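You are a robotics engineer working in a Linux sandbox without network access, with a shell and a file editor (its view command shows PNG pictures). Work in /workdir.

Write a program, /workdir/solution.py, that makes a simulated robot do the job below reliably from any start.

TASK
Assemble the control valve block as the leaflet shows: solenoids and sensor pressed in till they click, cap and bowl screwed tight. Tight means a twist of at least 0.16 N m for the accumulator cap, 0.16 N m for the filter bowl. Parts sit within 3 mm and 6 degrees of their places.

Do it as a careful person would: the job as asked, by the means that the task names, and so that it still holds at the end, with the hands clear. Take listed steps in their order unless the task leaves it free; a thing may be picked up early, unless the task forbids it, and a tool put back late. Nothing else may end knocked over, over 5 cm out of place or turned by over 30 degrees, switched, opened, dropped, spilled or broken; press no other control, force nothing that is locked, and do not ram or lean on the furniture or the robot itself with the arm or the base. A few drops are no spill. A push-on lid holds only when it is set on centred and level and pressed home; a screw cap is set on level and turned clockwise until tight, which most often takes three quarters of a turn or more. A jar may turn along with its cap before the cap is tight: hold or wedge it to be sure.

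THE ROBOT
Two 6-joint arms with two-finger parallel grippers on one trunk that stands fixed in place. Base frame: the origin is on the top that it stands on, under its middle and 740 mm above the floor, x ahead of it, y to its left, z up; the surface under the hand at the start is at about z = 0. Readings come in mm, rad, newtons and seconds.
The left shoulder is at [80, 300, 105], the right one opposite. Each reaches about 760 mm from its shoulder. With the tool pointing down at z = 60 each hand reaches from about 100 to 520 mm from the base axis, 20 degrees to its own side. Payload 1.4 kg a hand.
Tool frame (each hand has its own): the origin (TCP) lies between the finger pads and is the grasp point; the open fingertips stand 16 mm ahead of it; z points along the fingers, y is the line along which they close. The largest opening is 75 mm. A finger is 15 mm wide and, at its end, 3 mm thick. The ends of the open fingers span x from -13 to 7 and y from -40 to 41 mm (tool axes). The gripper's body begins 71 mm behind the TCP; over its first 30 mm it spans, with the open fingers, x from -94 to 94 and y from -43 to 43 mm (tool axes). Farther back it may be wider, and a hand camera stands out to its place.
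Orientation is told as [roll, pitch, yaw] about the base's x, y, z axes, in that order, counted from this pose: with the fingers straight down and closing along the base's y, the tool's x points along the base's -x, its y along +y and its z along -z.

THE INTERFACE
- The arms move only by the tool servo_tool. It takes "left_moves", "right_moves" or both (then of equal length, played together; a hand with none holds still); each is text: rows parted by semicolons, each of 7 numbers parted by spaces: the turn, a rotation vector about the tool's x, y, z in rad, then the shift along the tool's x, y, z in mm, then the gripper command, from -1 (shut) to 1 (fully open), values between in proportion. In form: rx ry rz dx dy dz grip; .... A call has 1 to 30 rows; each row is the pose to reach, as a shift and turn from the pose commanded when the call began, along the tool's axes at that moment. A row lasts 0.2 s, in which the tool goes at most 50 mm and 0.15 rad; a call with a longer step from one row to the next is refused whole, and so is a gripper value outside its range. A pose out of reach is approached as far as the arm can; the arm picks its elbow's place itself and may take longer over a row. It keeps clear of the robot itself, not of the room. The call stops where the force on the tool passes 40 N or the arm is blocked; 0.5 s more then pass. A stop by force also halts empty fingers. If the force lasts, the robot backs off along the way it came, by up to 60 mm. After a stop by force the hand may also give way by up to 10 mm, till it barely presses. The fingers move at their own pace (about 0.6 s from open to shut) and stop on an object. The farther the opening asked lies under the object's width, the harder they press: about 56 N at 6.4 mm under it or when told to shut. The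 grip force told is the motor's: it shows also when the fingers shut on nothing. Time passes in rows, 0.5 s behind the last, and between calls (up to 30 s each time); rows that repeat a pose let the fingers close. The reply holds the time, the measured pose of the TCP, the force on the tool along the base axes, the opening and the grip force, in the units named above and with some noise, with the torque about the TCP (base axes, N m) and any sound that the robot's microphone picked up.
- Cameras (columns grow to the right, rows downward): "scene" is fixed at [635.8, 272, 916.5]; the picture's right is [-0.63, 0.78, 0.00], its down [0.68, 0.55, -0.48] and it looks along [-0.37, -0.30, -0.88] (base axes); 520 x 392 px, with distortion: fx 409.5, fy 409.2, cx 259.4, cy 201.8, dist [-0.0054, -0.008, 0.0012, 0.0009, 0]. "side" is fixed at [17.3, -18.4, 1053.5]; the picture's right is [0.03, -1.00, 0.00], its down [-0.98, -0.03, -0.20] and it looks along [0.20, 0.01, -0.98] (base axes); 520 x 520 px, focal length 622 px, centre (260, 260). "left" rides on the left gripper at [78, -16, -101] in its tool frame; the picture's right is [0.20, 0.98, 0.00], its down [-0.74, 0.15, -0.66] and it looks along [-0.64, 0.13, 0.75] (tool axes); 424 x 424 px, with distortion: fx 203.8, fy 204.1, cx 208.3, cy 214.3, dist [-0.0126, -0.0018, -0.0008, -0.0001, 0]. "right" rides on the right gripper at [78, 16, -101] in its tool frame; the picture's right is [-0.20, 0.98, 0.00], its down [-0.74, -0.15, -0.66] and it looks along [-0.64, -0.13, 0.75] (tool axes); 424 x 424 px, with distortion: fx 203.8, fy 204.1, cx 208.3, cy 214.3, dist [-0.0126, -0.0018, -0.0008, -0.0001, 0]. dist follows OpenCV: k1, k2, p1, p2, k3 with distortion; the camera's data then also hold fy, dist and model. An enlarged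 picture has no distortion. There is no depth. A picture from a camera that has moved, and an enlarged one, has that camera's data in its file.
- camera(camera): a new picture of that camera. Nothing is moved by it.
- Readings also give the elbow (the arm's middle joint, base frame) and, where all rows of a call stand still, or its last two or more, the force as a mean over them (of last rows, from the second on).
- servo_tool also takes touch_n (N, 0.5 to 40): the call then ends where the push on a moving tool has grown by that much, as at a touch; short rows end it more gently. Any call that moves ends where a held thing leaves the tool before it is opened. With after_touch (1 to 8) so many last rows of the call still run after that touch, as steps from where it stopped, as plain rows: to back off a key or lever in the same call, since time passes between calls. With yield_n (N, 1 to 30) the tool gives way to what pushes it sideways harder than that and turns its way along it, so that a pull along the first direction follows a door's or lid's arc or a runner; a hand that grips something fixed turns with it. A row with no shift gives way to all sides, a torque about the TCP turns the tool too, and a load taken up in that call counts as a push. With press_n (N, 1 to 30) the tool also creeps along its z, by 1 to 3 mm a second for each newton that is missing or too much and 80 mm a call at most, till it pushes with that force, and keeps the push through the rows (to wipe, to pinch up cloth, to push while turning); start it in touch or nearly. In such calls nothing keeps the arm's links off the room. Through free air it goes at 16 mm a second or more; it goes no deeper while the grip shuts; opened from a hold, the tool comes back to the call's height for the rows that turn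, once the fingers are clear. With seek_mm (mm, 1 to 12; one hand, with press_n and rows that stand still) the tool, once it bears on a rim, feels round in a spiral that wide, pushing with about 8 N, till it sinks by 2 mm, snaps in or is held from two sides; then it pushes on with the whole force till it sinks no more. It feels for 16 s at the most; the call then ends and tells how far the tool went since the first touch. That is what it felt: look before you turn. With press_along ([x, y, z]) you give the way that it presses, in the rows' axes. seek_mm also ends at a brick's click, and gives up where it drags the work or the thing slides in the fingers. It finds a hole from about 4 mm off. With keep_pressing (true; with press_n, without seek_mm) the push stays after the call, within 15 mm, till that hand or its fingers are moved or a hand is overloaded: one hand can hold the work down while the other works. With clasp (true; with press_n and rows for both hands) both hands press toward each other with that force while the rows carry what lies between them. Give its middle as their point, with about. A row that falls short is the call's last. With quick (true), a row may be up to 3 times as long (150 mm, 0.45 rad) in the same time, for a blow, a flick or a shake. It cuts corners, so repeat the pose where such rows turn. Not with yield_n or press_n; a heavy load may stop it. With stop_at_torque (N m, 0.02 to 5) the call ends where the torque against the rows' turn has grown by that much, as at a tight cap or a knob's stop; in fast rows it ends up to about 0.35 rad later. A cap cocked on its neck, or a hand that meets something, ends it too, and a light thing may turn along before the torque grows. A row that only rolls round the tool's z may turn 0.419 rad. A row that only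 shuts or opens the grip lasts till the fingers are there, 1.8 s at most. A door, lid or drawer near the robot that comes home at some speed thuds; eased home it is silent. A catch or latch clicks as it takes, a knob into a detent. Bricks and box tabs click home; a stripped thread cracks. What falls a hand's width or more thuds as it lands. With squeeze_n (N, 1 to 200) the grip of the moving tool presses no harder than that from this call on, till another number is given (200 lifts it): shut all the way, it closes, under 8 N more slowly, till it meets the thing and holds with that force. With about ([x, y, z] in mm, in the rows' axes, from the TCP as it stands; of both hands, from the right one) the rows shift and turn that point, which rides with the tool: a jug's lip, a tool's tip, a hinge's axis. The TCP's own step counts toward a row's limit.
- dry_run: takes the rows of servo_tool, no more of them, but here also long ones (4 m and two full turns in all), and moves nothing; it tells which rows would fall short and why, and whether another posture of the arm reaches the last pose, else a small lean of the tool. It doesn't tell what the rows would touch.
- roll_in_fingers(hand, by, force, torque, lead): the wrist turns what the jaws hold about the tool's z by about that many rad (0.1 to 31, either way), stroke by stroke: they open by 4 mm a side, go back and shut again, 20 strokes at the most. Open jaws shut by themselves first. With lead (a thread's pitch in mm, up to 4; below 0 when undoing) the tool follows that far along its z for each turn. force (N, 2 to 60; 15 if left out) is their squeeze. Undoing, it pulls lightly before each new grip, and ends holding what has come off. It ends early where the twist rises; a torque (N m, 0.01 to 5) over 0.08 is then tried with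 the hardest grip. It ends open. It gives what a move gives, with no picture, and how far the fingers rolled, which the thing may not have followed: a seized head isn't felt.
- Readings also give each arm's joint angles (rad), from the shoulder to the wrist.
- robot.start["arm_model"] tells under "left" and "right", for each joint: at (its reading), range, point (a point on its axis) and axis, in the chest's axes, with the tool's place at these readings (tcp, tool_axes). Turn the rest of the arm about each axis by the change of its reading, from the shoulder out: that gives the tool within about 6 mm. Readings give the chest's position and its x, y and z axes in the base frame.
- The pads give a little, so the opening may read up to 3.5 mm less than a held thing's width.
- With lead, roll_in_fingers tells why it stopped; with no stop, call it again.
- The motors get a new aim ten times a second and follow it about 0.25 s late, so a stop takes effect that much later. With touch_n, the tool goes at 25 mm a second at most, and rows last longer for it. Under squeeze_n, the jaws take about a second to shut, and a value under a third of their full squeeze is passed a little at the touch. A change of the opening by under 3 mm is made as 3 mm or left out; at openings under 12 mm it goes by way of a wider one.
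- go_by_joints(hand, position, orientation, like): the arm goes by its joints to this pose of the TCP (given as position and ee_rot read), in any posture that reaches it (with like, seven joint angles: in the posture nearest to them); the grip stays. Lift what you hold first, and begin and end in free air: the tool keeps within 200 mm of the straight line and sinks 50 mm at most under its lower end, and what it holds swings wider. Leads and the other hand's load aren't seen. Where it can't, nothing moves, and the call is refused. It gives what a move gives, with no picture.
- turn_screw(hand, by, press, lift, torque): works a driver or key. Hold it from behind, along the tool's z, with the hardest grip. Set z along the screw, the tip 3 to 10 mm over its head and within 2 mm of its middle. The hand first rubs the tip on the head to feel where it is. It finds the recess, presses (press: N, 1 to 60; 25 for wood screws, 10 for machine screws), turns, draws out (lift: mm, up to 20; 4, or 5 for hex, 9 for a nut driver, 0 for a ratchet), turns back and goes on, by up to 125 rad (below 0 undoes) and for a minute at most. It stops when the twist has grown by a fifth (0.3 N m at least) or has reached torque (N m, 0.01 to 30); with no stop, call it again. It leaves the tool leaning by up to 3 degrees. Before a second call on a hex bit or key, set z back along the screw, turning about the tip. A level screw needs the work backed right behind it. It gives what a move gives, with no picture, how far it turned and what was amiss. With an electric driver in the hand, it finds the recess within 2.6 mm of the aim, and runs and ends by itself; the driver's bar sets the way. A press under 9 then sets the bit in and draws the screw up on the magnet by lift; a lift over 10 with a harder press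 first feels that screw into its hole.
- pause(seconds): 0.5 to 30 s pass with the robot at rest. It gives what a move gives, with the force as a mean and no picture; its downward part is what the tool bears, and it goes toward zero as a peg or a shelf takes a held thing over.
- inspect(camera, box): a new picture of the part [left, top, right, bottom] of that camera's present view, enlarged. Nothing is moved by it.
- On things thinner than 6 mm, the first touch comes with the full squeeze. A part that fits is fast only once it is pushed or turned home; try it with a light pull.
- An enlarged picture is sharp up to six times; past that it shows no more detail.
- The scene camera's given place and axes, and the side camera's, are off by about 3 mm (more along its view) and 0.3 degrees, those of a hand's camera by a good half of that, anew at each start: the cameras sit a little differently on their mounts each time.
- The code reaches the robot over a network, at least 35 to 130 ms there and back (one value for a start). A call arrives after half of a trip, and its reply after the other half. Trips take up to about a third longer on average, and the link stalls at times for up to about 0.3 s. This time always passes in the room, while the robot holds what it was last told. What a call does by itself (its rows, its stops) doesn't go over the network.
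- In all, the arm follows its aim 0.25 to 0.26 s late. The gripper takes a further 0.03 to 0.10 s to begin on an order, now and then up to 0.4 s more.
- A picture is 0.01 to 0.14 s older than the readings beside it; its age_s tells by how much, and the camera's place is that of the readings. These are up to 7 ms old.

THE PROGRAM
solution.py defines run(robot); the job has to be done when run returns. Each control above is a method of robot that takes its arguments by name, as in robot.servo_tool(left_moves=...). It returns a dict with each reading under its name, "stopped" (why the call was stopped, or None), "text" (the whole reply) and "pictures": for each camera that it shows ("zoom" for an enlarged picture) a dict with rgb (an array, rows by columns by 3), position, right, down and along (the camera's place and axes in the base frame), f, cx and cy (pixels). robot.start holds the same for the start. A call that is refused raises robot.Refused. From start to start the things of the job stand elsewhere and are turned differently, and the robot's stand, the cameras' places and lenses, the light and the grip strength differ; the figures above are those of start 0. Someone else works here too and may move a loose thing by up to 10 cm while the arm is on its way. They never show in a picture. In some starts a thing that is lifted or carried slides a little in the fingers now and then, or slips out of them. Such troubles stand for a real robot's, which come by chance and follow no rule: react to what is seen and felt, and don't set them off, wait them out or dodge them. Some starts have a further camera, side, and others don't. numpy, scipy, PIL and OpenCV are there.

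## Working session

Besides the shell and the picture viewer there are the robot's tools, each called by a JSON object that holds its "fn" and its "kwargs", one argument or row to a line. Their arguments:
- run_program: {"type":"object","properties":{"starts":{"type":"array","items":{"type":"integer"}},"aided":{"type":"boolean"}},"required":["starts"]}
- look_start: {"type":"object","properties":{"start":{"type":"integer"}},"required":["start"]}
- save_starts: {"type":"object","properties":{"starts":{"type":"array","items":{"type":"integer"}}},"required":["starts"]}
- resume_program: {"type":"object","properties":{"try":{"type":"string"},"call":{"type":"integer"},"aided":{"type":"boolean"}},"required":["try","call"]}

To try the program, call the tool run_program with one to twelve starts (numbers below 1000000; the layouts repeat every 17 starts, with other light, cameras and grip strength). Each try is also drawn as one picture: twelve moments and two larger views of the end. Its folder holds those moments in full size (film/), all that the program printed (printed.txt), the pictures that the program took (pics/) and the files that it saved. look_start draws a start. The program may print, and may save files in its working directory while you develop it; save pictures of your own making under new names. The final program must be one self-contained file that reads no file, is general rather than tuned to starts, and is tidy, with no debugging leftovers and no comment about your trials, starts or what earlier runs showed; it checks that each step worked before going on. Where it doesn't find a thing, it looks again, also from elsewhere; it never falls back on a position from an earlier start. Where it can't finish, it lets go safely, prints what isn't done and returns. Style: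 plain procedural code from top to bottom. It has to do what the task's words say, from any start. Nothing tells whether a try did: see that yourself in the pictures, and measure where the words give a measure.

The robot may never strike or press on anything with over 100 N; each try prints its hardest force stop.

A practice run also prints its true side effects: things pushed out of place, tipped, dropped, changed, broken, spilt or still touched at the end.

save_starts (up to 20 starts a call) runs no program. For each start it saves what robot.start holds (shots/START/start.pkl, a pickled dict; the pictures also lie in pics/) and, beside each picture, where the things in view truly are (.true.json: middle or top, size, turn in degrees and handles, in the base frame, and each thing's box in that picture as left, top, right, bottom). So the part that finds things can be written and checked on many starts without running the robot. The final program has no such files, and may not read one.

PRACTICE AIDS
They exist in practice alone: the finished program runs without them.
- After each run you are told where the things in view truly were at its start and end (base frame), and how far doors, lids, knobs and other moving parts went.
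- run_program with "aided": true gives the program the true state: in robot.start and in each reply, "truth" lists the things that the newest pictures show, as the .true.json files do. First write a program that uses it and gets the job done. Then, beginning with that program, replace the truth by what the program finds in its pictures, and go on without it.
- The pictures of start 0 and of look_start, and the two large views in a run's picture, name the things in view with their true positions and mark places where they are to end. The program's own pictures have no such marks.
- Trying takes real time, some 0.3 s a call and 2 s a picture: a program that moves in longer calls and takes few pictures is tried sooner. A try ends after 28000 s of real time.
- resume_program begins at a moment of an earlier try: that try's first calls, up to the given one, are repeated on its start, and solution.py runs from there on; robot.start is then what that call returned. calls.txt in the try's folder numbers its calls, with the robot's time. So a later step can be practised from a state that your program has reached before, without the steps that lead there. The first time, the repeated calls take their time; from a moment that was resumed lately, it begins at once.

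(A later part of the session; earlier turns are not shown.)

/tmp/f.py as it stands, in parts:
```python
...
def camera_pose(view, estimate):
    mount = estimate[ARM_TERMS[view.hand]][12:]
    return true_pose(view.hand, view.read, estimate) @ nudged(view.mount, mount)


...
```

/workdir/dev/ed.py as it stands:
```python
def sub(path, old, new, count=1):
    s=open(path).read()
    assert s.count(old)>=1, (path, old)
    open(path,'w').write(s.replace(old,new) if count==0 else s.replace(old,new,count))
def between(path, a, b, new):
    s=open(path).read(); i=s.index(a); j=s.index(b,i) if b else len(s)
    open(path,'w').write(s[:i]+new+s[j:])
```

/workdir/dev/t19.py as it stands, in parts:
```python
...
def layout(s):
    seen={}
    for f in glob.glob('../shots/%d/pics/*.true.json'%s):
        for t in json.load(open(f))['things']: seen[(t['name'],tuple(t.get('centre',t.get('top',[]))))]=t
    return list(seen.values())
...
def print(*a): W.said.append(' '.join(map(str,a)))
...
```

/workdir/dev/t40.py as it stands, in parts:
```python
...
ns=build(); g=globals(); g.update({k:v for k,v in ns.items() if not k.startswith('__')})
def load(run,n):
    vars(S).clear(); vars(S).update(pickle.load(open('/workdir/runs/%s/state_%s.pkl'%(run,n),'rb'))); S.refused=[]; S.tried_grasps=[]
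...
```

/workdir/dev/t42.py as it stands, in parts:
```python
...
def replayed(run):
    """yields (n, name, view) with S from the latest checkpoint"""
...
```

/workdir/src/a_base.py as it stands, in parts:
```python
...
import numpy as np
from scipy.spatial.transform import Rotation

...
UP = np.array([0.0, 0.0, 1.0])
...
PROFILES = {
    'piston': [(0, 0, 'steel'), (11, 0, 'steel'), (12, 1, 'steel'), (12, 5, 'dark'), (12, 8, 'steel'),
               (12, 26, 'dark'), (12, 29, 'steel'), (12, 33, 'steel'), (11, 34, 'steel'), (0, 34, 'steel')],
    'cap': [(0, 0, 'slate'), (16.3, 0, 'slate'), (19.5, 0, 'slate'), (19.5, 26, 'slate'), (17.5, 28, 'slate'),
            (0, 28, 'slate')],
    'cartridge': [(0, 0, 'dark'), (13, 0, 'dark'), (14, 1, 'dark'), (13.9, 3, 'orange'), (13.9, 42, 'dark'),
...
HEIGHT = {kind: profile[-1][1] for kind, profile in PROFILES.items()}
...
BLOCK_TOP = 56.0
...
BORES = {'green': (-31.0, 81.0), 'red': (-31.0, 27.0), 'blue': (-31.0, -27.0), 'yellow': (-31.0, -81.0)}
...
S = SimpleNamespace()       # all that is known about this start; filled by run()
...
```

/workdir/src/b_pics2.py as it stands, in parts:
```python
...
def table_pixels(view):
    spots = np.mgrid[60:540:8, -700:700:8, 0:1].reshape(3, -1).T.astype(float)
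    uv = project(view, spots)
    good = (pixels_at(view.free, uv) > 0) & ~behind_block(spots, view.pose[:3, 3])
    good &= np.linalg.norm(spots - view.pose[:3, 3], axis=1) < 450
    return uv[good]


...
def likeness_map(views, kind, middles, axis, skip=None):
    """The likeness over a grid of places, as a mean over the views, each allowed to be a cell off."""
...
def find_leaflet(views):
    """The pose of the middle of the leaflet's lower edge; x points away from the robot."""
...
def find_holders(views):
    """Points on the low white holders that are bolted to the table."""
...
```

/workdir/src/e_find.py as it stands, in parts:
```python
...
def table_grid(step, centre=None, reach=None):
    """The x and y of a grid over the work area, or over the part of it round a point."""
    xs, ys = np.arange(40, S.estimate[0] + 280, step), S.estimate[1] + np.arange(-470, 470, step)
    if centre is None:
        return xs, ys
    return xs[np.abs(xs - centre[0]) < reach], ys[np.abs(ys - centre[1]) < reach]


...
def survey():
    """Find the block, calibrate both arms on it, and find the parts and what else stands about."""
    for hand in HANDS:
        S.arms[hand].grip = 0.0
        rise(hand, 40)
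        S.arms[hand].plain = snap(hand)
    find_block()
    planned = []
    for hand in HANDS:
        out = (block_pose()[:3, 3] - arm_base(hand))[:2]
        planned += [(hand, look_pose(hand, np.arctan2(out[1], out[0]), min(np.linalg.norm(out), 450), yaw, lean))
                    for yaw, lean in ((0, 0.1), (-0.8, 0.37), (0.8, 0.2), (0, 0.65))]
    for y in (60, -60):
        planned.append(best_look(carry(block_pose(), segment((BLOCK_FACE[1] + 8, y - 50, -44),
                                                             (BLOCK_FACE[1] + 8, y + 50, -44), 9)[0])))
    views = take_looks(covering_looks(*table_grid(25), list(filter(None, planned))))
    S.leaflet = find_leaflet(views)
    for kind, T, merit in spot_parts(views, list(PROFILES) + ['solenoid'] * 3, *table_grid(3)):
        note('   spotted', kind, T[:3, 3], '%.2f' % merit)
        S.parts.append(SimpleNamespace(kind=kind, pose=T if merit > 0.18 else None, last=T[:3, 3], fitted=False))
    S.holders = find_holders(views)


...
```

```bash
cd /workdir; sed -n 305,530p runs/039_start93/notes.txt | grep -v "   other" | cut -c1-170 | head -120; grep -h "sensor" runs/039_start93/notes.txt | head -3
```

```text
445 shift sensor merit 0.15 [-4.5 -4.5  0. ]
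446 measure sensor moved [-2.21  0.13 -0.37] at [252.29 306.05  21.63] [-0. -0.  1.] share 0.30 least 0.20 61 reversed 0.19
446    candidate sensor merit 0.17 [250.   306.65  24.31] [-0.35 -0.1   0.93]
447 measure sensor moved [ 0.37 -1.27 -0.79] at [250.37 305.38  23.52] [-0.35 -0.1   0.93] share 0.28 least 0.23 57 reversed 0.34
447    candidate sensor merit 0.16 [266.   306.65  10.5 ] [-1.  0.  0.]
448 measure sensor moved [ 0.43 -0.84  0.44] at [266.43 305.81  10.94] [-1.   -0.09 -0.  ] share 0.24 least 0.21 54 reversed 0.26
448    candidate sensor merit 0.16 [260.   296.65  10.5 ] [0. 1. 0.]
449 measure sensor moved [ 0.06  1.15 -0.01] at [260.06 297.8   10.49] [-0.    1.   -0.01] share 0.39 least 0.29 72 reversed 0.35
449    candidate sensor merit 0.15 [256.   286.65  22.  ] [0. 0. 1.]
450 measure sensor moved [-2.6   0.28  0.02] at [253.4  286.93  22.02] [-0. -0.  1.] share 0.26 least 0.14 35 reversed 0.24
458 search sensor [259.   310.41   0.  ] 135 4
458    candidate sensor merit 0.15 [259.   286.65  22.  ] [0. 0. 1.]
460 shift sensor merit 0.15 [-1.5  1.5  0. ]
461 measure sensor moved [-3.37 -1.03 -0.1 ] at [254.13 287.12  21.9 ] [0. 0. 1.] share 0.24 least 0.13 33 reversed 0.14
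461    candidate sensor merit 0.18 [250.   306.65  24.31] [-0.35 -0.1   0.93]
462 measure sensor moved [ 0.39 -1.18 -0.4 ] at [250.39 305.47  23.91] [-0.35 -0.1   0.93] share 0.30 least 0.26 62 reversed 0.38
462    candidate sensor merit 0.15 [266.   308.65  10.5 ] [-1.  0.  0.]
463 measure sensor moved [ 0.54 -2.    0.75] at [266.54 306.66  11.25] [-1.   -0.06 -0.  ] share 0.22 least 0.18 49 reversed 0.27
463    candidate sensor merit 0.14 [258.   286.65  22.  ] [0. 0. 1.]
464 measure sensor moved [-3.84  0.41 -0.13] at [254.16 287.06  21.87] [0. 0. 1.] share 0.25 least 0.12 34 reversed 0.15
464    candidate sensor merit 0.14 [258.   298.65  10.5 ] [0. 1. 0.]
465 measure sensor moved [ 2.52 -0.36 -0.07] at [260.52 298.29  10.43] [-0.01  1.    0.  ] share 0.33 least 0.29 52 reversed 0.39
465    candidate sensor merit 0.14 [271.   196.65  22.  ] [0. 0. 1.]
467 shift sensor merit 0.08 [-3. -3.  0.]
468 measure sensor moved [-3.53  0.54  0.02] at [264.47 194.19  22.02] [-0. -0.  1.] share 0.11 least 0.10 22 reversed 0.08
468    candidate sensor merit 0.13 [268.   194.56  24.31] [-0.35  0.1   0.93]
469 measure sensor moved [1.32 1.11 0.41] at [269.32 195.67  24.72] [-0.35  0.1   0.93] share 0.09 least 0.07 19 reversed 0.09
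469    candidate sensor merit 0.10 [258.   206.56  24.31] [-0.35 -0.1   0.93]
470 measure sensor moved [ 0.61 -0.32  0.18] at [258.61 206.24  24.49] [-0.35 -0.1   0.93] share 0.12 least 0.10 24 reversed 0.14
470    candidate sensor merit 0.10 [260.   202.56  23.1 ] [-0.29  0.63  0.72]
471 measure sensor moved [-0.29  0.06 -0.45] at [259.71 202.62  22.65] [-0.29  0.63  0.72] share 0.10 least 0.06 19 reversed 0.11
471    candidate sensor merit 0.10 [268.   192.56  23.1 ] [-0.59 -0.38  0.72]
472 measure sensor moved [-0.4   1.97  0.3 ] at [267.6  194.53  23.39] [-0.59 -0.38  0.72] share 0.10 least 0.07 20 reversed 0.13
472    candidate sensor merit 0.14 [274.   250.65  12.64] [ 0.15  0.98 -0.1 ]
474 shift sensor merit 0.05 [-1.5  1.5  0. ]
475 measure sensor moved [ 3.61  0.5  -0.19] at [276.11 252.65  12.45] [ 0.01  1.   -0.1 ] share 0.31 least 0.13 46 reversed 0.19
475    candidate sensor merit 0.12 [276.   268.56  22.  ] [0. 0. 1.]
476 measure sensor moved [ 0.33  0.17 -0.22] at [276.33 268.73  21.78] [0. 0. 1.] share 0.27 least 0.04 34 reversed 0.13
476    candidate sensor merit 0.10 [280.   268.56  10.5 ] [-1.  0.  0.]
477 measure sensor moved [3.27 0.17 0.06] at [283.27 268.73  10.56] [-1.    0.01 -0.  ] share 0.33 least 0.05 51 reversed 0.32
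477    candidate sensor merit 0.10 [270.   260.56  10.5 ] [ 0.56 -0.83  0.  ]
478 measure sensor moved [ 0.58 -0.27 -0.29] at [270.58 260.29  10.21] [ 0.54 -0.84 -0.  ] share 0.17 least 0.12 24 reversed 0.20
478    candidate sensor merit 0.09 [280.   250.56  10.5 ] [-1.  0.  0.]
479 measure sensor moved [ 3.18  0.77 -0.2 ] at [283.18 251.33  10.3 ] [-1.   -0.01  0.  ] share 0.28 least 0.04 53 reversed 0.27
479    candidate sensor merit 0.14 [259.   307.65  22.  ] [0. 0. 1.]
481 shift sensor merit 0.15 [-4.5  0.   0. ]
482 measure sensor moved [-0.75 -0.66 -0.35] at [253.75 306.99  21.65] [-0. -0.  1.] share 0.26 least 0.18 54 reversed 0.24
482    candidate sensor merit 0.16 [254.   308.56  23.1 ] [-0.7   0.    0.72]
483 measure sensor moved [ 0.64 -1.53  0.73] at [254.64 307.04  23.83] [-0.7  -0.    0.72] share 0.25 least 0.18 52 reversed 0.41
483    candidate sensor merit 0.15 [260.   298.56  10.5 ] [0. 1. 0.]
484 measure sensor moved [ 0.73 -0.03  0.29] at [260.73 298.53  10.79] [-0.01  1.   -0.  ] share 0.41 least 0.28 75 reversed 0.29
484    candidate sensor merit 0.15 [266.   308.56  10.5 ] [-1.  0.  0.]
485 measure sensor moved [ 2.54 -2.46 -0.35] at [268.54 306.1   10.15] [-0.98 -0.18 -0.  ] share 0.23 least 0.19 50 reversed 0.25
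485    candidate sensor merit 0.14 [256.   306.56  22.  ] [0. 0. 1.]
486 measure sensor moved [-2.97  0.38 -0.26] at [253.03 306.94  21.74] [-0. -0.  1.] share 0.26 least 0.18 54 reversed 0.16
503 search sensor [259.   310.41   0.  ] 240 8
503    candidate sensor merit 0.16 [268.   154.55  22.  ] [0. 0. 1.]
506 shift sensor merit 0.12 [-3.  0.  0.]
507 measure sensor moved [ 0.23 -0.08 -0.13] at [265.23 154.47  21.87] [0. 0. 1.] share 0.11 least 0.08 23 reversed 0.11
507    candidate sensor merit 0.14 [266.   154.49  24.31] [-0.35  0.1   0.93]
508 measure sensor moved [ 1.34 -0.29  0.53] at [267.34 154.2   24.84] [-0.35  0.1   0.93] share 0.16 least 0.14 32 reversed 0.16
508    candidate sensor merit 0.10 [254.   138.49  23.1 ] [-0.29  0.63  0.72]
509 measure sensor moved [ 2.36 -0.85  0.33] at [256.36 137.64  23.43] [-0.29  0.63  0.72] share 0.20 least 0.15 42 reversed 0.17
509    candidate sensor merit 0.09 [274.   148.49  18.24] [-0.67  0.63  0.39]
510 measure sensor moved [-1.38  3.32 -0.5 ] at [272.62 151.82  17.74] [-0.77  0.51  0.39] share 0.18 least 0.13 36 reversed 0.15
510    candidate sensor merit 0.09 [260.   162.49  23.1 ] [-0.29  0.63  0.72]
511 measure sensor moved [-0.25 -1.24  0.08] at [259.75 161.25  23.18] [-0.29  0.63  0.72] share 0.17 least 0.13 34 reversed 0.11
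511    stray? yellow [268.   235.49   0.  ] 0.28
512 measure yellow moved [0.23 1.26 0.16] at [268.23 236.75  28.16] [ 0. -0.  1.] share 0.94 least 0.85 30 reversed 0.91
512    candidate sensor merit 0.15 [262.   307.55  22.  ] [0. 0. 1.]
512    candidate sensor merit 0.15 [259.   286.55  22.  ] [0. 0. 1.]
512    candidate sensor merit 0.13 [268.   196.55  22.  ] [0. 0. 1.]
512    candidate sensor merit 0.12 [274.   307.55  12.64] [-0.99  0.1  -0.1 ]
512    candidate sensor merit 0.12 [262.   295.55  12.64] [-0.05  0.99 -0.1 ]
512    candidate sensor merit 0.12 [259.   259.55  22.  ] [0. 0. 1.]
512    candidate sensor merit 0.11 [259.   223.55  22.  ] [0. 0. 1.]
514 shift sensor merit 0.07 [ 1.5 -4.5  0. ]
515 measure sensor moved [ 4.26 -2.79  0.88] at [264.76 216.26  22.88] [0. 0. 1.] share 0.08 least 0.06 16 reversed 0.06
515    candidate sensor merit 0.13 [258.   202.49  23.1 ] [-0.59  0.38  0.72]
516 measure sensor moved [-0.69 -0.17 -0.41] at [257.31 202.32  22.69] [-0.59  0.38  0.72] share 0.11 least 0.07 22 reversed 0.13
516    candidate sensor merit 0.11 [262.   202.49  18.24] [-0.34  0.86  0.39]
517 measure sensor moved [ 0.08  2.85 -0.52] at [262.08 205.33  17.71] [-0.24  0.89  0.39] share 0.18 least 0.09 38 reversed 0.14
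517    candidate sensor merit 0.10 [258.   208.49  24.31] [-0.35 -0.1   0.93]
518 measure sensor moved [-0.5   0.05 -0.36] at [257.5  208.53  23.95] [-0.35 -0.1   0.93] share 0.14 least 0.12 28 reversed 0.12
518    candidate sensor merit 0.09 [258.   226.49  23.1 ] [-0.46 -0.53  0.72]
519 measure sensor moved [ 1.17  0.18 -0.31] at [259.17 226.67  22.78] [-0.46 -0.53  0.72] share 0.14 least 0.09 20 reversed 0.12
519    candidate sensor merit 0.10 [259.   127.55  22.  ] [0. 0. 1.]
521 shift sensor merit 0.07 [ 1.5 10.5  0. ]
522 measure sensor moved [-2.47  1.59 -0.14] at [258.03 139.64  21.86] [-0. -0.  1.] share 0.15 least 0.10 30 reversed 0.18
522    candidate sensor merit 0.13 [268.   152.47  24.31] [-0.35  0.1   0.93]
523 measure sensor moved [-1.46  0.73  0.61] at [266.54 153.21  24.92] [-0.35  0.1   0.93] share 0.08 least 0.05 16 reversed 0.09
523    candidate sensor merit 0.12 [254.   136.47  24.31] [-0.24  0.27  0.93]
524 measure sensor moved [ 0.04 -0.68  0.3 ] at [254.04 135.79  24.61] [-0.24  0.27  0.93] share 0.19 least 0.15 38 reversed 0.32
524    candidate sensor merit 0.09 [272.   146.47  18.24] [-0.52  0.76  0.39]
525 measure sensor moved [-1.33 -2.36 -0.25] at [270.67 144.11  17.99] [-0.38  0.84  0.39] share 0.19 least 0.18 41 reversed 0.18
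525    candidate sensor merit 0.09 [258.   132.47  18.24] [-0.34  0.86  0.39]
526 measure sensor moved [-0.67 -0.33  0.58] at [257.33 132.15  18.81] [-0.2   0.9   0.39] share 0.22 least 0.16 48 reversed 0.21
526    candidate sensor merit 0.10 [274.   250.55  12.64] [ 0.15  0.98 -0.1 ]
526    candidate sensor merit 0.09 [268.   157.55  22.  ] [-0. -0. -1.]
526    candidate sensor merit 0.09 [274.   229.55  12.64] [ 0.35 -0.93 -0.1 ]
526    candidate sensor merit 0.08 [475.   190.55  22.  ] [0. 0. 1.]
528 shift sensor merit 0.13 [1.5 1.5 0. ]
529 measure sensor moved [-0.23 -0.05 -0.09] at [476.27 192.    21.91] [-0.  0.  1.] share 0.18 least 0.16 36 reversed 0.16
529    candidate sensor merit 0.11 [474.   192.47  24.31] [-0.35 -0.1   0.93]
530 measure sensor moved [ 0.53 -1.38  0.26] at [474.53 191.09  24.56] [-0.35 -0.1   0.93] share 0.18 least 0.16 38 reversed 0.21
530    candidate sensor merit 0.07 [488.   210.47  10.5 ] [-1.  0.  0.]
531 measure sensor moved [ 2.91 -2.51  0.03] at [490.91 207.97  10.53] [-1.   -0.08  0.  ] share 0.17 least 0.10 39 reversed 0.13
531    candidate sensor merit 0.07 [474.   192.47  24.31] [0.3  0.2  0.93]
532 measure sensor moved [-0.59 -0.39 -0.01] at [473.41 192.08  24.3 ] [0.3  0.2  0.93] share 0.15 least 0.13 32 reversed 0.15
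532    candidate sensor merit 0.07 [484.   196.47  10.5 ] [-0.2  -0.98  0.  ]
533 measure sensor moved [ 1.07 -0.23 -0.39] at [485.07 196.25  10.11] [-0.22 -0.98 -0.  ] share 0.18 least 0.16 40 reversed 0.23
533    stray? green [412.   202.47   0.  ] 0.27
534 measure green moved [-0.71 -0.81 -0.07] at [411.29 201.66  27.93] [-0. -0.  1.] share 0.98 least 0.96 50 reversed 1.00
534    like green 0.72 0.18
534 shift green merit 0.65 [1.5 3.  0. ]
534    candidate sensor merit 0.08 [274.   307.55  12.64] [ 0.97 -0.2  -0.1 ]
534    candidate sensor merit 0.08 [268.   196.55  22.  ] [-0. -0. -1.]
534    candidate sensor merit 0.08 [274.   205.55  12.64] [ 0.15  0.98 -0.1 ]
534    candidate sensor merit 0.07 [274.   295.55  12.64] [ 0.15 -0.98 -0.1 ]
534    candidate sensor merit 0.07 [259.   178.55  22.  ] [0. 0. 1.]
52    spotted sensor [259.   310.41   0.  ] 0.20
445 shift sensor merit 0.15 [-4.5 -4.5  0. ]
446 measure sensor moved [-2.21  0.13 -0.37] at [252.29 306.05  21.63] [-0. -0.  1.] share 0.30 least 0.20 61 reversed 0.19
```

```bash
cd /workdir; sed -n 425,532p runs/039_start93/notes.txt | grep -v "   other" | grep -n "search\|share 0.[6-9]\|=====" | cut -c1-170; sed -n 1,16p runs/039_start93/notes.txt | cut -c1-150;  grep -h "spotted" runs/039_start*/notes.txt runs/035_start*/notes.txt runs/037_start*/notes.txt | awk '{print $3, $NF}' | sort -k1,1 -k2,2n | awk '{a[$1]=a[$1]" "$2} END {for (k in a) print k, substr(a[k],1,70)}'; cat src/b_pics2.py
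```

```text
3:512 measure yellow moved [0.23 1.26 0.16] at [268.23 236.75  28.16] [ 0. -0.  1.] share 0.94 least 0.85 30 reversed 0.91
47:534 measure green moved [-0.71 -0.81 -0.07] at [411.29 201.66  27.93] [-0. -0.  1.] share 0.98 least 0.96 50 reversed 1.00
65:578 search sensor [259.   310.41   0.  ] 2000 18
69:583 ===== sensor right [0.6  0.75 1.13 1.28 1.64 0.71] 14.0 lean -0.20 []
52    spotted cartridge [430.    79.41   0.  ] 0.58
52    spotted blue [388.   238.41   0.  ] 0.53
52    spotted green [409.   199.41   0.  ] 0.53
52    spotted solenoid [166.   -46.59   0.  ] 0.52
52    spotted solenoid [ 235.   -265.59    0.  ] 0.51
52    spotted bowl [541.   328.41   0.  ] 0.55
52    spotted solenoid [ 328.   -319.59    0.  ] 0.45
52    spotted cap [145.   139.41   0.  ] 0.45
52    spotted piston [202.    79.41   0.  ] 0.41
52    spotted red [268.   277.41   0.  ] 0.42
52    spotted solenoid [ 316.   -259.59    0.  ] 0.35
52    spotted yellow [265.   238.41   0.  ] 0.36
52    spotted sensor [259.   310.41   0.  ] 0.20
52 block [315.19 -47.59   0.  ] 146
55 shift piston merit 0.39 [0.  1.5 0. ]
56 measure piston moved [ 0.98 -2.3  -0.79] at [202.98  78.62  16.21] [-0. -0.  1.] share 0.88 least 0.83 240 reversed 0.88
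cap  0.45 0.45 0.46 0.46 0.48 0.48 0.49 0.49 0.49 0.50 0.50 0.50 0.50 0.50
solenoid  0.33 0.35 0.36 0.38 0.39 0.40 0.40 0.41 0.42 0.42 0.42 0.42 0.42 0.43
red  0.32 0.34 0.35 0.37 0.37 0.42 0.43 0.44 0.44 0.44 0.45 0.45 0.46 0.46
cartridge  0.49 0.52 0.53 0.53 0.54 0.55 0.55 0.56 0.56 0.57 0.57 0.58 0.58 0.58
yellow  0.32 0.32 0.34 0.35 0.35 0.36 0.36 0.36 0.36 0.37 0.38 0.39 0.39 0.39
piston  0.29 0.30 0.33 0.34 0.35 0.35 0.36 0.37 0.37 0.38 0.38 0.38 0.39 0.39
sensor  0.20 0.26 0.27 0.30 0.32 0.33 0.35 0.36 0.37 0.37 0.38 0.38 0.38 0.40
bowl  0.52 0.54 0.55 0.55 0.55 0.55 0.56 0.57 0.57 0.58 0.58 0.58 0.58 0.58
green  0.37 0.41 0.42 0.42 0.43 0.44 0.44 0.45 0.45 0.45 0.46 0.46 0.47 0.48
blue  0.42 0.44 0.45 0.45 0.45 0.46 0.47 0.47 0.47 0.48 0.48 0.48 0.49 0.49


# ---------------------------------------------------------------- the parts' looks

@lru_cache(None)
def part_shape(kind):
    """The radius at every quarter mm of height, and points and tangents on all the part's circular edges."""
    profile = PROFILES[kind]
    radii = np.zeros(int(4 * HEIGHT[kind]) + 2)
    for (r0, z0, _), (r1, z1, _) in zip(profile, profile[1:]):
        radii[int(4 * z0) + 1:int(4 * z1) + 1] = np.linspace(r0, r1, int(4 * z1) - int(4 * z0))
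    circles = [circle((0, 0, z), r, int(12 + 3 * r)) for r, z, _ in profile if r]
    return radii, np.vstack([c[0] for c in circles]), np.vstack([c[1] for c in circles])


def in_sight(kind, points, eye):
    """Which of these points, in the part's own frame, the part itself does not hide from the eye."""
    radii = part_shape(kind)[0]
    way = points[:, None] + np.r_[0.6, 1.2, np.arange(2, 46, 1.5)][:, None] * unit(eye - points)[:, None]
    level = np.clip(np.ceil(4 * way[..., 2]), 0, len(radii) - 1).astype(np.intp)
    return (np.hypot(way[..., 0], way[..., 1]) >= radii[level] - 0.05).all(1)


def part_edges(kind, eye):
    """Points and tangents on the edges that a part shows to an eye, all in its own frame."""
    pieces = [part_shape(kind)[1:]]
    away, heading = np.hypot(*eye[:2]), np.arctan2(eye[1], eye[0])
    for (r, z0, _), (r1, z1, _) in zip(PROFILES[kind], PROFILES[kind][1:]):
        if r == r1 and 0 < r < away:
            for a in heading + np.arccos(r / away) * np.array([1, -1]):
                x, y = r * np.cos(a), r * np.sin(a)
                pieces.append(segment((x, y, z0), (x, y, z1), int((z1 - z0) / 1.2) + 1))
    points, tangents = (np.vstack(v) for v in zip(*pieces))
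    seen = in_sight(kind, points, eye)
    return points[seen], tangents[seen]


def part_outline(kind, lowest=0.0):
    """A part's outline from some height up, without what the block hides."""
    def outline(T, eye):
        points, tangents = part_edges(kind, carry(inverse(T), eye))
        seen = (points[:, 2] >= lowest) & ~behind_block(carry(T, points) + UP, eye)
        return points[seen], tangents[seen], np.zeros((seen.sum(), 3))
    return outline


@lru_cache(None)
def template(kind, elevation, upright):
    """Edge points with tangents, and face points with colours, of a part seen from +x, so many degrees up."""
    sight = about_y(-np.radians(elevation))[:, 0]
    middle = HEIGHT[kind] / 2 * UP
    points, tangents = part_edges(kind, middle + 250 * sight)
    seams = [z for (_, _, below), (_, z, above) in zip(PROFILES[kind], PROFILES[kind][1:]) if below != above]
    clear = in_sight(kind, points, middle - 900 * sight) | np.isin(points[:, 2], seams + [0, HEIGHT[kind]])
    lowest = RACK_DEPTH if kind in BORES and upright else 0
    clear &= points[:, 2] >= lowest
    edges = np.flatnonzero(clear)[np.linspace(0, clear.sum() - 1, 60).astype(int)]
    spots, colours, areas = [], [], []
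    for (r0, z0, colour), (r1, z1, _) in zip(PROFILES[kind], PROFILES[kind][1:]):
        for share in (0.25, 0.5, 0.75):
            r, z = r0 + share * (r1 - r0), z0 + share * (z1 - z0)
            ring = circle((0, 0, z), r, 19)[0]
            facing = (unit(ring * [1, 1, 0]) * (z1 - z0) + UP * (r0 - r1)) @ sight
            steep = facing > 0.3 * np.hypot(r1 - r0, z1 - z0)
            spots.append(ring)
            areas.append(r * facing * steep * (z >= lowest) * in_sight(kind, ring, middle + 250 * sight))
            colours += [colour + (' tipped' if not upright else '' if r0 == r1 else ' end')] * len(ring)
    total = np.cumsum(np.concatenate(areas))
    faces = np.searchsorted(total, (np.arange(36) + 0.5) / 36 * total[-1])
    return points[edges], tangents[edges], np.vstack(spots)[faces], np.array(colours)[faces]


def feature_maps(view):
    """Lightness and two hues against the table's colour, and the direction of edges as doubled angles."""
    if view.maps is None:
        table = np.median(pixels_at(view.rgb, table_pixels(view)), 0)
        r, g, b = np.moveaxis(np.log((cv2.GaussianBlur(view.rgb, (0, 0), 0.7) + 12) / (table + 12)), 2, 0)
        tones = np.dstack([(r + g + b) / 3, r - g, b - (r + g) / 2])
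        slopes = [cv2.Sobel(tones, -1, 1 - k, k) / 8 for k in (0, 1)]
        field = ((slopes[0] + 1j * slopes[1]) ** 2).sum(2)
        field /= np.abs(field) + 0.04 ** 2
        busy = cv2.dilate(cv2.blur(np.abs(field), (2, 2)) * view.free, np.ones((35, 35)))
        field = cv2.GaussianBlur(np.dstack([field.real, field.imag]), (0, 0), 0.8)
        bright = np.clip(0.6 * np.log(267 / (table + 12)).mean(), 0.05, 0.2)
        white = np.clip(tones[..., 0] / bright, 0, 1) * np.clip(4 * tones[..., 1] / bright, 0, 1)
        white *= tones[..., 2] > -0.35
        view.maps = SimpleNamespace(tones=tones, busy=busy, white=white, edges=field[..., 0] + 1j * field[..., 1])
    return view.maps


def table_pixels(view):
    spots = np.mgrid[60:540:8, -700:700:8, 0:1].reshape(3, -1).T.astype(float)
    uv = project(view, spots)
    good = (pixels_at(view.free, uv) > 0) & ~behind_block(spots, view.pose[:3, 3])
    good &= np.linalg.norm(spots - view.pose[:3, 3], axis=1) < 450
    return uv[good]


def behind_block(points, eye):
    """Which points the block or its plate hides from the eye."""
    back = inverse(block_pose())
    start, way = carry(back, eye), carry(back, points) - carry(back, eye) + 1e-9
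    hidden = False
    for (x0, x1, y0, y1), top in ((BLOCK_FACE, 0), (BLOCK_PLATE, PLATE_TOP - BLOCK_TOP)):
        a, b = (np.array([x0, y0, -99]) - start) / way, (np.array([x1, y1, top]) - start) / way
        enter, leave = np.minimum(a, b).max(-1), np.maximum(a, b).min(-1)
        hidden = hidden | (enter < leave) & (enter < 1) & (leave > 0)
    return hidden


def loose_mask(view, skip):
    """What is left free to be seen of a loose part, less the block's edges and necks, which could pass for its own."""
    mask, eye = clear_mask(view, skip), view.pose[:3, 3]
    for neck in (ACCUMULATOR, FILTER):
        points = carry(block_pose(), np.vstack([circle((*neck, z), NECK_RADIUS, 12)[0] for z in (0, NECK_TOP)]))
        if (points[0] - eye) @ view.pose[:3, 2] > 40:
            cover(mask, view, points, 1)
    for (x0, x1, y0, y1), heights in ((BLOCK_FACE, (PLATE_TOP, BLOCK_TOP)), (BLOCK_PLATE, (0, PLATE_TOP))):
        for z in heights:
            corners = carry(raised(block_pose(), z - BLOCK_TOP), [(x0, y0, 0), (x1, y0, 0), (x1, y1, 0), (x0, y1, 0)])
            points = np.linspace(corners, np.roll(corners, 1, 0), 25)
            shown = ~behind_block(points + UP, eye) & ((points - eye) @ view.pose[:3, 2] > 40)
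            pieces = np.rint(project(view, np.stack([points[:-1], points[1:]], 2)[shown[:-1] & shown[1:]]))
            cv2.polylines(mask, list(pieces.astype(np.int32)), False, 0, int(view.focal[0] / 60))
    return mask


def behind_parts(points, eye, skip):
    """Which points the known parts hide from the eye."""
    hidden, way = np.zeros(len(points), bool), eye - points
    length = np.hypot(way[:, 0], way[:, 1]) + 1e-6
    for x, y, radius, top in part_posts(skip):
        to = [x, y] - points[:, :2]
        along = (to * way[:, :2]).sum(1) / length
        half = np.sqrt(np.maximum(radius ** 2 + along ** 2 - (to ** 2).sum(1), 0))
        hidden |= (half > 0) & (along > 0) & (points[:, 2] + way[:, 2] * (along - half) / length < top)
    return hidden


def part_posts(skip):
    """Upright cylinders, as x, y, radius and top, round the known parts."""
    found = []
    for part in S.parts:
        if part is not skip and part.pose is not None:
            radius, height, slope = RADIUS[part.kind], HEIGHT[part.kind], np.hypot(*part.pose[:2, 2])
            for z in (np.linspace(0, height, 5) if slope > 0.1 else [height]):
                x, y, top = carry(part.pose, z * UP)
                found.append((x, y, radius, top + slope * radius))
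    return found


def uncovered(view, mask, points):
    """Which points of these laid templates show in a view."""
    eye, shown = view.pose[:3, 3], pixels_at(mask, project(view, points))
    near = behind_block(points[:, ::9] + UP, eye).any(1)
    shown[near] *= ~behind_block(points[near] + UP, eye)
    return shown


def lay_template(view, kind, middles, axis):
    """Groups of these guessed places, with the template's points and tangents laid there."""
    sight, feet = unit(view.pose[:3, 3] - middles), middles - axis * HEIGHT[kind] / 2
    sine = sight @ axis
    out = unit(sight - sine[:, None] * axis)
    frames = np.stack([out, np.cross(axis, out), 0 * out + axis], 1).astype(np.float32)
    levels = np.clip(np.rint(np.degrees(np.arcsin(np.clip(sine, -1, 1))) / 6), -14, 14).astype(int) * 6
    for level in np.unique(levels):
        group = np.flatnonzero(levels == level)
        points, tangents, spots, colours = template(kind, level, bool(axis[2] > 0.7))
        at, frame = feet[group, None], frames[group]
        yield group, at + points @ frame, tangents @ frame, at + spots @ frame, colours


# Lightness, red against green and blue against yellow, as logarithms of the ratio to the table: means and spreads.
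TONES = {
    'green': ((-1.1, -0.9, -0.1), (0.6, 0.35, 0.15)), 'red': ((-0.6, 1.15, -0.7), (0.6, 0.4, 0.3)),
    'blue': ((-0.9, -0.5, 0.95), (0.6, 0.25, 0.35)), 'yellow': ((-0.3, 0.3, -1.7), (0.5, 0.15, 0.55)),
    'dark': ((-1.35, 0.04, 0.0), (0.4, 0.08, 0.12)), 'dark end': ((-0.85, 0.07, 0.02), (0.5, 0.06, 0.08)),
    'slate': ((-1.05, -0.03, 0.09), (0.25, 0.05, 0.05)), 'slate end': ((-0.25, 0.04, 0.08), (0.45, 0.05, 0.05)),
    'steel': ((-0.55, -0.01, 0.01), (0.25, 0.05, 0.05)), 'steel end': ((0.15, 0.07, -0.02), (0.35, 0.06, 0.06)),
    'white': ((0.05, 0.08, -0.07), (0.3, 0.05, 0.08)), 'white end': ((0.43, 0.08, -0.03), (0.25, 0.06, 0.07)),
    'brass': ((-0.6, 0.2, -0.55), (0.45, 0.08, 0.25)), 'orange': ((-1.0, 0.5, -1.05), (0.3, 0.1, 0.25)),
    'olive': ((-0.7, 0.16, -0.7), (0.25, 0.07, 0.18)), 'orange tipped': ((-0.4, 0.47, -1.2), (0.35, 0.1, 0.25)),
    'steel tipped': ((-0.3, 0.04, 0.0), (0.42, 0.06, 0.05)), 'slate tipped': ((-0.8, 0.0, 0.08), (0.5, 0.06, 0.05)),
}


def worth(view, points):
    """How much a view counts at these points: most from near by, and nothing where they are hidden."""
    eye = view.pose[:3, 3]
    shown = (pixels_at(view.free, project(view, points)) > 0) & ((points - eye) @ view.pose[:3, 2] > 50)
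    return (shown & ~behind_block(points, eye)) * (200 / np.maximum(np.linalg.norm(points - eye, axis=-1), 200)) ** 3


def likeness(view, mask, kind, middles, axis):
    """How much each guessed place looks like the part in this view, and how much the view counts there."""
    maps, weight, score = feature_maps(view), worth(view, middles), np.zeros(len(middles))
    weight[weight < 0.06] = 0
    busy = np.flatnonzero((weight > 0) & (pixels_at(maps.busy, project(view, middles)) > 0.5))
    for group, points, tangents, spots, colours in lay_template(view, kind, middles[busy], axis):
        uv = project(view, points)
        along = unit(project(view, points + 0.2 * tangents) - uv) @ np.array([1, -1j])
        free = uncovered(view, mask, points)
        edges = -((pixels_at(maps.edges, uv) * along ** 2).real * free).sum(1) / (free.sum(1) + 3)
        weight[busy[group]] *= free.mean(1) ** 3
        uv = project(view, spots)
        means, spreads = np.array([TONES.get(c, TONES[c.split()[0]]) for c in colours]).transpose(1, 0, 2)
        alike = np.exp(-(((pixels_at(maps.tones, uv) - means) / spreads) ** 2).sum(2) / 8)
        faces = (colours[:, None] == np.unique(colours)).astype(float)
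        free = uncovered(view, mask, spots)
        counts = free @ faces
        shares = np.log(((alike * free) @ faces + 0.3) / (counts + 0.6))
        score[busy[group]] = np.maximum(edges, 0) * np.exp((shares * counts).sum(1) / (counts.sum(1) + 1e-9))
    return score, weight


def likeness_map(views, kind, middles, axis, skip=None):
    """The likeness over a grid of places, as a mean over the views, each allowed to be a cell off."""
    total, weights = np.zeros((2, *middles.shape[:2]))
    for view in views:
        found = likeness(view, loose_mask(view, skip), kind, middles.reshape(-1, 3), axis)
        score, weight = (v.reshape(total.shape) for v in found)
        total += weight * (score + cv2.dilate(score, np.ones((3, 3)))) / 2
        weights += weight
    return total / (weights + 0.1)


def grid_of(xs, ys, z=0.0):
    return np.stack(np.meshgrid(xs, ys, [z], indexing='ij'), -1)[:, :, 0]


def spot_parts(views, wanted, xs, ys):
    """Upright places on the table for the wanted kinds, as (kind, pose, likeness); the least doubtful go first."""
    grid = grid_of(xs, ys)
    maps = {kind: likeness_map(views, kind, grid + HEIGHT[kind] / 2 * UP, UP) for kind in set(wanted)}
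    wanted, found = list(wanted), []
    while wanted:
        near = {kind: cv2.dilate(maps[kind], np.ones((5, 5))) for kind in wanted}
        leads = {kind: maps[kind] - 0.5 * np.max([near[other] * (other != kind) for other in near], 0) for kind in near}
        kind = max(leads, key=lambda each: leads[each].max())
        best = np.unravel_index(leads[kind].argmax(), grid.shape[:2])
        found.append((kind, pose(grid[best]), maps[kind][best]))
        wanted.remove(kind)
        for other, merit in maps.items():
            merit[np.linalg.norm(grid - grid[best], axis=2) < RADIUS[kind] + RADIUS[other] + 3] = 0
    return found


def looks_like(view, kind, T):
    """Whether the thing at T is of this kind, rather than of another."""
    near, axis, merits = np.arange(-6, 6.1, 1.5), T[:3, 2], {}
    for other in PROFILES:
        places = middle_of(kind, T) + grid_of(near, near, abs(axis[2]) * (HEIGHT[other] - HEIGHT[kind]) / 2)
        merits[other] = likeness(view, view.free, other, places.reshape(-1, 3), axis)[0].max()
    note('   like', kind, '%.2f %.2f' % (merits[kind], sorted(merits.values())[-2]))
    return merits[kind] >= 0.8 * max(merits.values())


def surface_grid(xs, ys):
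    """A grid laid over the table, the block's plate and its face."""
    grid = grid_of(xs, ys)
    x, y, _ = np.moveaxis(carry(inverse(block_pose()), grid), 2, 0)
    for (x0, x1, y0, y1), top in ((BLOCK_PLATE, PLATE_TOP), (BLOCK_FACE, BLOCK_TOP)):
        grid[(x0 < x) & (x < x1) & (y0 < y) & (y < y1), 2] = top
    return grid


def is_leaning(axis):
    """Whether a part with this axis neither stands nor lies flat."""
    return 0.15 < abs(axis[2]) < 0.98


def is_possible(kind, T):
    """Whether a part can be at T without being sunk into the table or into the block's side."""
    (x, y, z), (x0, x1, y0, y1) = carry(inverse(block_pose()), part_hull(kind, T)).T, BLOCK_FACE
    sunk = np.min([x - x0, x1 - x, y - y0, y1 - y, -z], 0).max()
    return z.min() > -6 - BLOCK_TOP and (sunk < 6 or middle_of(kind, T)[2] > BLOCK_TOP)


def likely_poses(views, kind, xs, ys, slopes):
    """Poses that look like a part, the best first: standing on either end, or lying at one of these slopes."""
    grid = surface_grid(xs, ys)
    odds = np.where(grid[..., 2] < BLOCK_TOP, 1.0, 0.6)
    ahead, aside, _ = np.moveaxis(carry(inverse(S.leaflet), grid), 2, 0)
    odds[(ahead > 0) & (np.abs(aside) < LEAFLET[0] / 2)] = 0
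    for x, y, radius, _ in part_posts(None):
        odds[np.linalg.norm(grid[..., :2] - [x, y], axis=2) < radius + 0.6 * RADIUS[kind]] = 0
    axes = np.vstack([UP, -UP] + [circle(np.sin(a) * UP, np.cos(a), int(32 * np.cos(a)))[0] for a in slopes])
    heights = np.abs(axes[:, 2]) * HEIGHT[kind] / 2 + np.hypot(axes[:, 0], axes[:, 1]) * RADIUS[kind]
    merits = np.array([likeness_map(views, kind, grid + height * UP, axis) * odds * (0.7 if is_leaning(axis) else 1)
                       for axis, height in zip(axes, heights)])
    while merits.max(initial=0) > 0.06:
        way, row, column = np.unravel_index(merits.argmax(), merits.shape)
        middle, axis = grid[row, column] + heights[way] * UP, axes[way]
        T = pose(middle - axis * HEIGHT[kind] / 2, turn(swing(UP, axis)))
        if is_possible(kind, T):
            note('   candidate', kind, 'merit %.2f' % merits.max(), middle, axis)
            merits[axes @ axis > 0.85] *= np.linalg.norm(grid[..., :2] - middle[:2], axis=2) > 15
            yield T
        merits[way, row, column] = 0


def whiteness(views, points):
    """How white the views agree that these points are."""
    total, weights = np.zeros((2, *points.shape[:-1]))
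    for view in views:
        weight = worth(view, points)
        total += weight * pixels_at(feature_maps(view).white, project(view, points))
        weights += weight
    return total / (weights + 0.02)


def find_leaflet(views):
    """The pose of the middle of the leaflet's lower edge; x points away from the robot."""
    width, depth, height = LEAFLET
    across, up = np.linspace(-0.45, 0.45, 9) * width, np.linspace(0.05, 0.6, 6)
    inside = [(6 * depth / height, y, 6) for y in across]
    inside += [(t * depth, side * (width / 2 - 6), t * height) for t in up for side in (1, -1)]
    outside = [(-8, y, 0) for y in across]
    outside += [(t * depth, side * (width / 2 + 8), t * height) for t in up for side in (1, -1)]
    signs = np.r_[np.ones(len(inside)), -np.ones(len(outside))]
    centre = np.array([S.estimate[0] + 200, S.estimate[1], 0.0])
    for steps, counts in (((10, 20, 0.07), (10, 14, 6)), ((3, 5, 0.02), (4, 5, 4))):
        x, y, yaw = np.meshgrid(*[c + s * np.arange(-n, n + 1) for c, s, n in zip(centre, steps, counts)])
        places = np.c_[x.ravel(), y.ravel(), yaw.ravel()]
        points = np.array(inside + outside) @ Rotation.from_euler('z', -places[:, 2]).as_matrix()
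        white = whiteness(views, (points + places[:, None] * [1, 1, 0]).astype(np.float32))
        centre = places[(white @ signs).argmax()]
    return pose((*centre[:2], 0), about_z(centre[2]))


def find_holders(views):
    """Points on the low white holders that are bolted to the table."""
    grid = grid_of(np.arange(40, 600, 6), S.estimate[1] + np.arange(-480, 480, 6), 14)
    white = cv2.morphologyEx(whiteness(views, grid), cv2.MORPH_TOPHAT, np.ones((9, 9))) > 0.42
    white &= carry(inverse(S.leaflet), grid)[..., 0] < -15
    for part in S.parts:
        if part.kind not in BORES and part.pose is not None:
            white &= np.linalg.norm(grid[..., :2] - part.pose[:2, 3], axis=2) > RADIUS[part.kind] + 6
    patches = cv2.connectedComponents(white.astype(np.uint8))[1]
    return grid[white & (np.bincount(patches.ravel())[patches] >= 16)]
```

```bash
cd /workdir; sed -n 489,530p runs/039_start93/notes.txt | cut -c1-170 | tail -12; cd dev; python3 - <<'EOF'
from t19 import layout
for t in layout(8): print(t['name'],t.get('centre'))
EOF
cat t34.py; cat t42.py | head -30; grep -h "spotted sensor" ../runs/0*_start8/notes.txt ../runs/0*_start25/notes.txt ../runs/0*_start59/notes.txt ../runs/0*_start76/notes.txt ../runs/0*_start93/notes.txt
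```

```text
540    other [264.1  196.69  29.85] [-0.56 -0.18  0.81] share 0.22 least 0.11 45
540    other [256.55 198.52  40.72] [-0.56  0.12  0.82] share 0.25 least 0.14 50
540    candidate sensor merit 0.11 [262.   160.46  18.24] [-0.34  0.86  0.39]
541 measure sensor moved [-0.16 -1.51  0.3 ] at [261.84 158.94  18.53] [-0.31  0.87  0.39] share 0.16 least 0.11 34 reversed 0.17
541    other [260.8  157.43  19.72] [ 0.2  -0.85 -0.49] share 0.19 least 0.12 38
578 search sensor [259.   310.41   0.  ] 2000 18
578    candidate sensor merit 0.17 [391.   -55.76  22.  ] [0. 0. 1.]
580 shift sensor merit 0.27 [0.  1.5 0. ]
581 measure sensor moved [-0.2   0.35 -0.28] at [390.8  -53.91  21.72] [0. 0. 1.] share 0.37 least 0.33 67 reversed 0.31
581    other [390.25 -53.55  21.99] [-0.21  0.09  0.97] share 0.93 least 0.88 148
583 ===== sensor right [0.6  0.75 1.13 1.28 1.64 0.71] 14.0 lean -0.20 []
585    settle [ 0.85 -0.65 -0.01 -0.08  0.1   0.01]
green valve spool [405.0, 198.0, 28.0]
red valve spool [260.0, 275.0, 32.0]
blue valve spool [382.0, 235.0, 28.0]
yellow valve spool [260.0, 235.0, 32.0]
accumulator piston [197.0, 77.0, 17.0]
filter cartridge [423.0, 76.0, 23.0]
shift solenoid [159.0, -49.0, 27.0]
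shift solenoid [319.0, -322.0, 27.0]
shift solenoid [228.0, -267.0, 27.0]
shift solenoid [308.0, -260.0, 27.0]
accumulator cap [139.0, 137.0, 14.0]
filter bowl [533.0, 325.0, 26.0]
pressure sensor [384.0, -57.0, 22.0]
small seal box [635.0, -470.0, 24.0]
small seal bin [653.0, -470.0, 38.0]
leaflet [594.0, 0.0, 133.0]
"""t34.py run x y : crops round a place in all survey views, with likeness of some kinds"""
from rv import *
ns=build(); run='/workdir/runs/'+sys.argv[1]; x,y=map(float,sys.argv[2:4]); kinds=sys.argv[4:]
st=sorted(int(f.split('_')[-1][:-4]) for f in glob.glob(run+'/state_*.pkl'))[1]
vs=views_at(ns,run,list(range(st+1)),state_at(run,st))
S=ns['S']; S.parts=[]; ims=[]
for n,v in vs.items():
    v.pose=ns['camera_pose'](v,S.estimate)
    p=np.array([[x,y,25.]])
    w=ns['worth'](v,p)[0]
    if w>0.03 and len(ns['table_pixels'](v))>60:
        uv=ns['project'](v,p)[0].astype(int); im=np.pad(v.rgb,((40,40),(40,40),(0,0)))[uv[1]:uv[1]+80,uv[0]:uv[0]+80].astype(np.uint8)
        im=cv2.resize(im,(320,320),interpolation=cv2.INTER_CUBIC); cv2.putText(im,str(n),(4,18),0,.6,(255,255,0),2); ims.append(im)
        g=ns['grid_of'](np.arange(x-6,x+7,3),np.arange(y-6,y+7,3))
        out=[]
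        for k in kinds:
            s,ww=ns['likeness'](v,v.free,k,(g+ns['HEIGHT'][k]/2*ns['UP']).reshape(-1,3),ns['UP']); out.append('%s %.2f w %.2f'%(k,s.max(),ww[s.argmax()]))
        t=ns['pixels_at'](ns['feature_maps'](v).tones,ns['project'](v,np.array([[x,y,20.]])))
        print(n,v.hand,'%.2f'%w,out,t, np.median(ns['pixels_at'](v.rgb, ns['table_pixels'](v)), 0))
sheet(ims,4,'/tmp/a.png',1)
"""refit logged measures: share and least"""
from t40 import *
import re
def replayed(run):
    """yields (n, name, view) with S from the latest checkpoint"""
    d='/workdir/runs/'+run; states=sorted(int(f.split('_')[-1][:-4]) for f in glob.glob(d+'/state_*.pkl'))
    for n,name,kw,r in events(d):
        if n-1 in states: load(run,n-1)
        if n==0: continue
        if name in('camera','inspect'):
            v=make_view(kw['camera'],list(r['pictures'].values())[0]); yield n,name,v
        elif 'left_position' in r: take_readings(r)
if __name__=='__main__':
  for run in sys.argv[1:]:
    L={}
    for l in open('/workdir/runs/%s/notes.txt'%run):
        m=re.match(r'(\d+) measure (\w+) .* at \[(.*?)\] \[(.*?)\] share ([\d.]+)',l)
        if m: kind=m[2]; L.setdefault(int(m[1]),[]).append((kind,m[3],m[4],float(m[5])))
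        m=re.match(r'(\d+) +other \[(.*?)\] \[(.*?)\] share ([\d.]+)',l)
        if m: L[int(m[1])].append((kind,m[2],m[3],float(m[4])))
    for n,name,v in replayed(run):
        if name=='inspect' and n in L and n>50:
            kind,mid,ax,sh=max(L[n],key=lambda e:e[3])
            if sh<0.45: continue
            mid=np.array(mid.split(),float); ax=unit(np.array(ax.split(),float))
            T=pose(mid-ax*HEIGHT[kind]/2,turn(swing(UP,ax)))
            f=best_fit(v,v.free,part_outline(kind,RACK_DEPTH*(kind in BORES and T[2,2]>.7)),[T],spread_of(3,.05))
            print(run,n,kind,mid,ax,'logged %.2f share %.2f least %.2f'%(sh,f.share,f.least),f.matched,flush=True)
52    spotted sensor [385.   -52.38   0.  ] 0.21
52    spotted sensor [388.  -53.6   0. ] 0.27
54    spotted sensor [388.   -52.95   0.  ] 0.26
52    spotted sensor [259.   310.41   0.  ] 0.20
```

```bash
cd /workdir; PYTHONPATH=dev python3 - <<'EOF'
from ed import sub
P='src/b_pics2.py'
sub(P,'''def spot_parts(views, wanted, xs, ys):''','''def odds_on(grid, kind):
    """How readily to believe in a part at these places: less so on the holders, where only spools belong."""
    on_holder = KDTree(S.holders[:, :2]).query(grid[..., :2])[0] < 10
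    return np.where(on_holder & (kind not in BORES), 0.65, 1.0)


def spot_parts(views, wanted, xs, ys):''')
sub(P,'''    maps = {kind: likeness_map(views, kind, grid + HEIGHT[kind] / 2 * UP, UP) for kind in set(wanted)}
''','''    maps = {kind: likeness_map(views, kind, grid + HEIGHT[kind] / 2 * UP, UP) * odds_on(grid, kind)
            for kind in set(wanted)}
''')
sub(P,'''    odds = np.where(grid[..., 2] < BLOCK_TOP, 1.0, 0.6)
''','''    odds = np.where(grid[..., 2] < BLOCK_TOP, 1.0, 0.6) * odds_on(grid, kind)
''')
sub('src/a_base.py','from scipy.spatial.transform import Rotation','from scipy.spatial import KDTree\nfrom scipy.spatial.transform import Rotation')
sub('src/e_find.py','''    S.leaflet = find_leaflet(views)
''','''    S.leaflet = find_leaflet(views)
    S.holders = find_holders(views)
''')
EOF
python3 -c "
from scipy.spatial import KDTree; import numpy as np
print(KDTree(np.zeros((0,2))).query(np.zeros((2,3,2)))[0], KDTree(np.zeros((3,2))).query(np.zeros((0,3,2)))[0].shape)"
cd dev; cat > t58.py <<'EOF'
"""redo the survey's spotting from logs; compare with the layout's truth"""
from t42 import *
def layout(s):
    seen={}
    for f in glob.glob('../shots/%d/pics/*.true.json'%s):
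        for t in json.load(open(f))['things']: seen[(t['name'],tuple(t.get('centre',t.get('top',[]))))]=t
    return list(seen.values())
for run in sys.argv[1:]:
    d='/workdir/runs/'+run; first=sorted(int(f.split('_')[-1][:-4]) for f in glob.glob(d+'/state_*.pkl'))[1]
    views=[]
    for n,name,v in replayed(run):
        if n>first: break
        if name=='camera' and n>6: views.append(v)
    load(run,first)
    for v in views: v.pose=camera_pose(v,S.estimate)
    views=[v for v in views if len(table_pixels(v))>60]
    S.parts=[]; ns['note']=lambda *a:None
    S.holders=find_holders(views); n0=len(S.holders)
    new=spot_parts(views,list(PROFILES)+['solenoid']*3,*table_grid(3))
    truth=[(KIND[t['name']],np.array(t['centre'][:2])) for t in layout(int(run.split('start')[1])%17) if t['name'] in KIND]
    errs=[(min([np.linalg.norm(T[:2,3]-c) for kk,c in truth if kk==k],default=-1),k,m,odds_on(T[None,:3,3],k)[0]) for k,T,m in new]
    print(run,n0,'worst %.0f %s'%max(errs)[:2],'penalised',[(k,round(m,2)) for e,k,m,o in errs if o<1],'least %.2f %s'%min((m,k) for e,k,m,o in errs),flush=True)
EOF
(timeout 560 python3 t58.py $(cd ../runs; ls -d 039_start*) > /tmp/a.txt 2>&1 &  timeout 560 python3 t58.py $(cd ../runs; ls -d 035_start*) > /tmp/b.txt 2>&1; wait); cat /tmp/a.txt /tmp/b.txt
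```

```text
[[inf inf inf]
 [inf inf inf]] (0, 3)
039_start100 216 worst 16 solenoid penalised [] least 0.39 sensor
039_start101 153 worst 3 solenoid penalised [] least 0.35 piston
039_start102 201 worst 7 solenoid penalised [] least 0.30 piston
039_start91 149 worst 2 cap penalised [] least 0.38 sensor
039_start92 191 worst 11 green penalised [] least 0.35 red
039_start93 129 worst 9 solenoid penalised [] least 0.16 sensor
039_start94 193 worst 7 sensor penalised [('sensor', np.float64(0.28))] least 0.28 sensor
039_start95 222 worst 6 solenoid penalised [] least 0.34 yellow
039_start96 204 worst 6 solenoid penalised [] least 0.42 piston
039_start97 197 worst 15 blue penalised [] least 0.32 sensor
039_start98 179 worst 6 piston penalised [] least 0.39 piston
035_start75 212 worst 11 solenoid penalised [] least 0.35 piston
035_start76 156 worst 7 solenoid penalised [] least 0.24 sensor
035_start77 200 worst 9 sensor penalised [('sensor', np.float64(0.27))] least 0.27 sensor
035_start78 178 worst 6 yellow penalised [] least 0.29 yellow
035_start79 184 worst 5 solenoid penalised [] least 0.40 piston
035_start80 231 worst 16 red penalised [('cap', np.float64(0.36))] least 0.30 yellow
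035_start81 196 worst 6 piston penalised [] least 0.37 yellow
035_start82 222 worst 5 cartridge penalised [] least 0.40 piston
035_start83 199 worst 16 solenoid penalised [] least 0.36 sensor
035_start84 154 worst 3 solenoid penalised [] least 0.36 piston
035_start85 195 worst 7 green penalised [] least 0.31 piston
```

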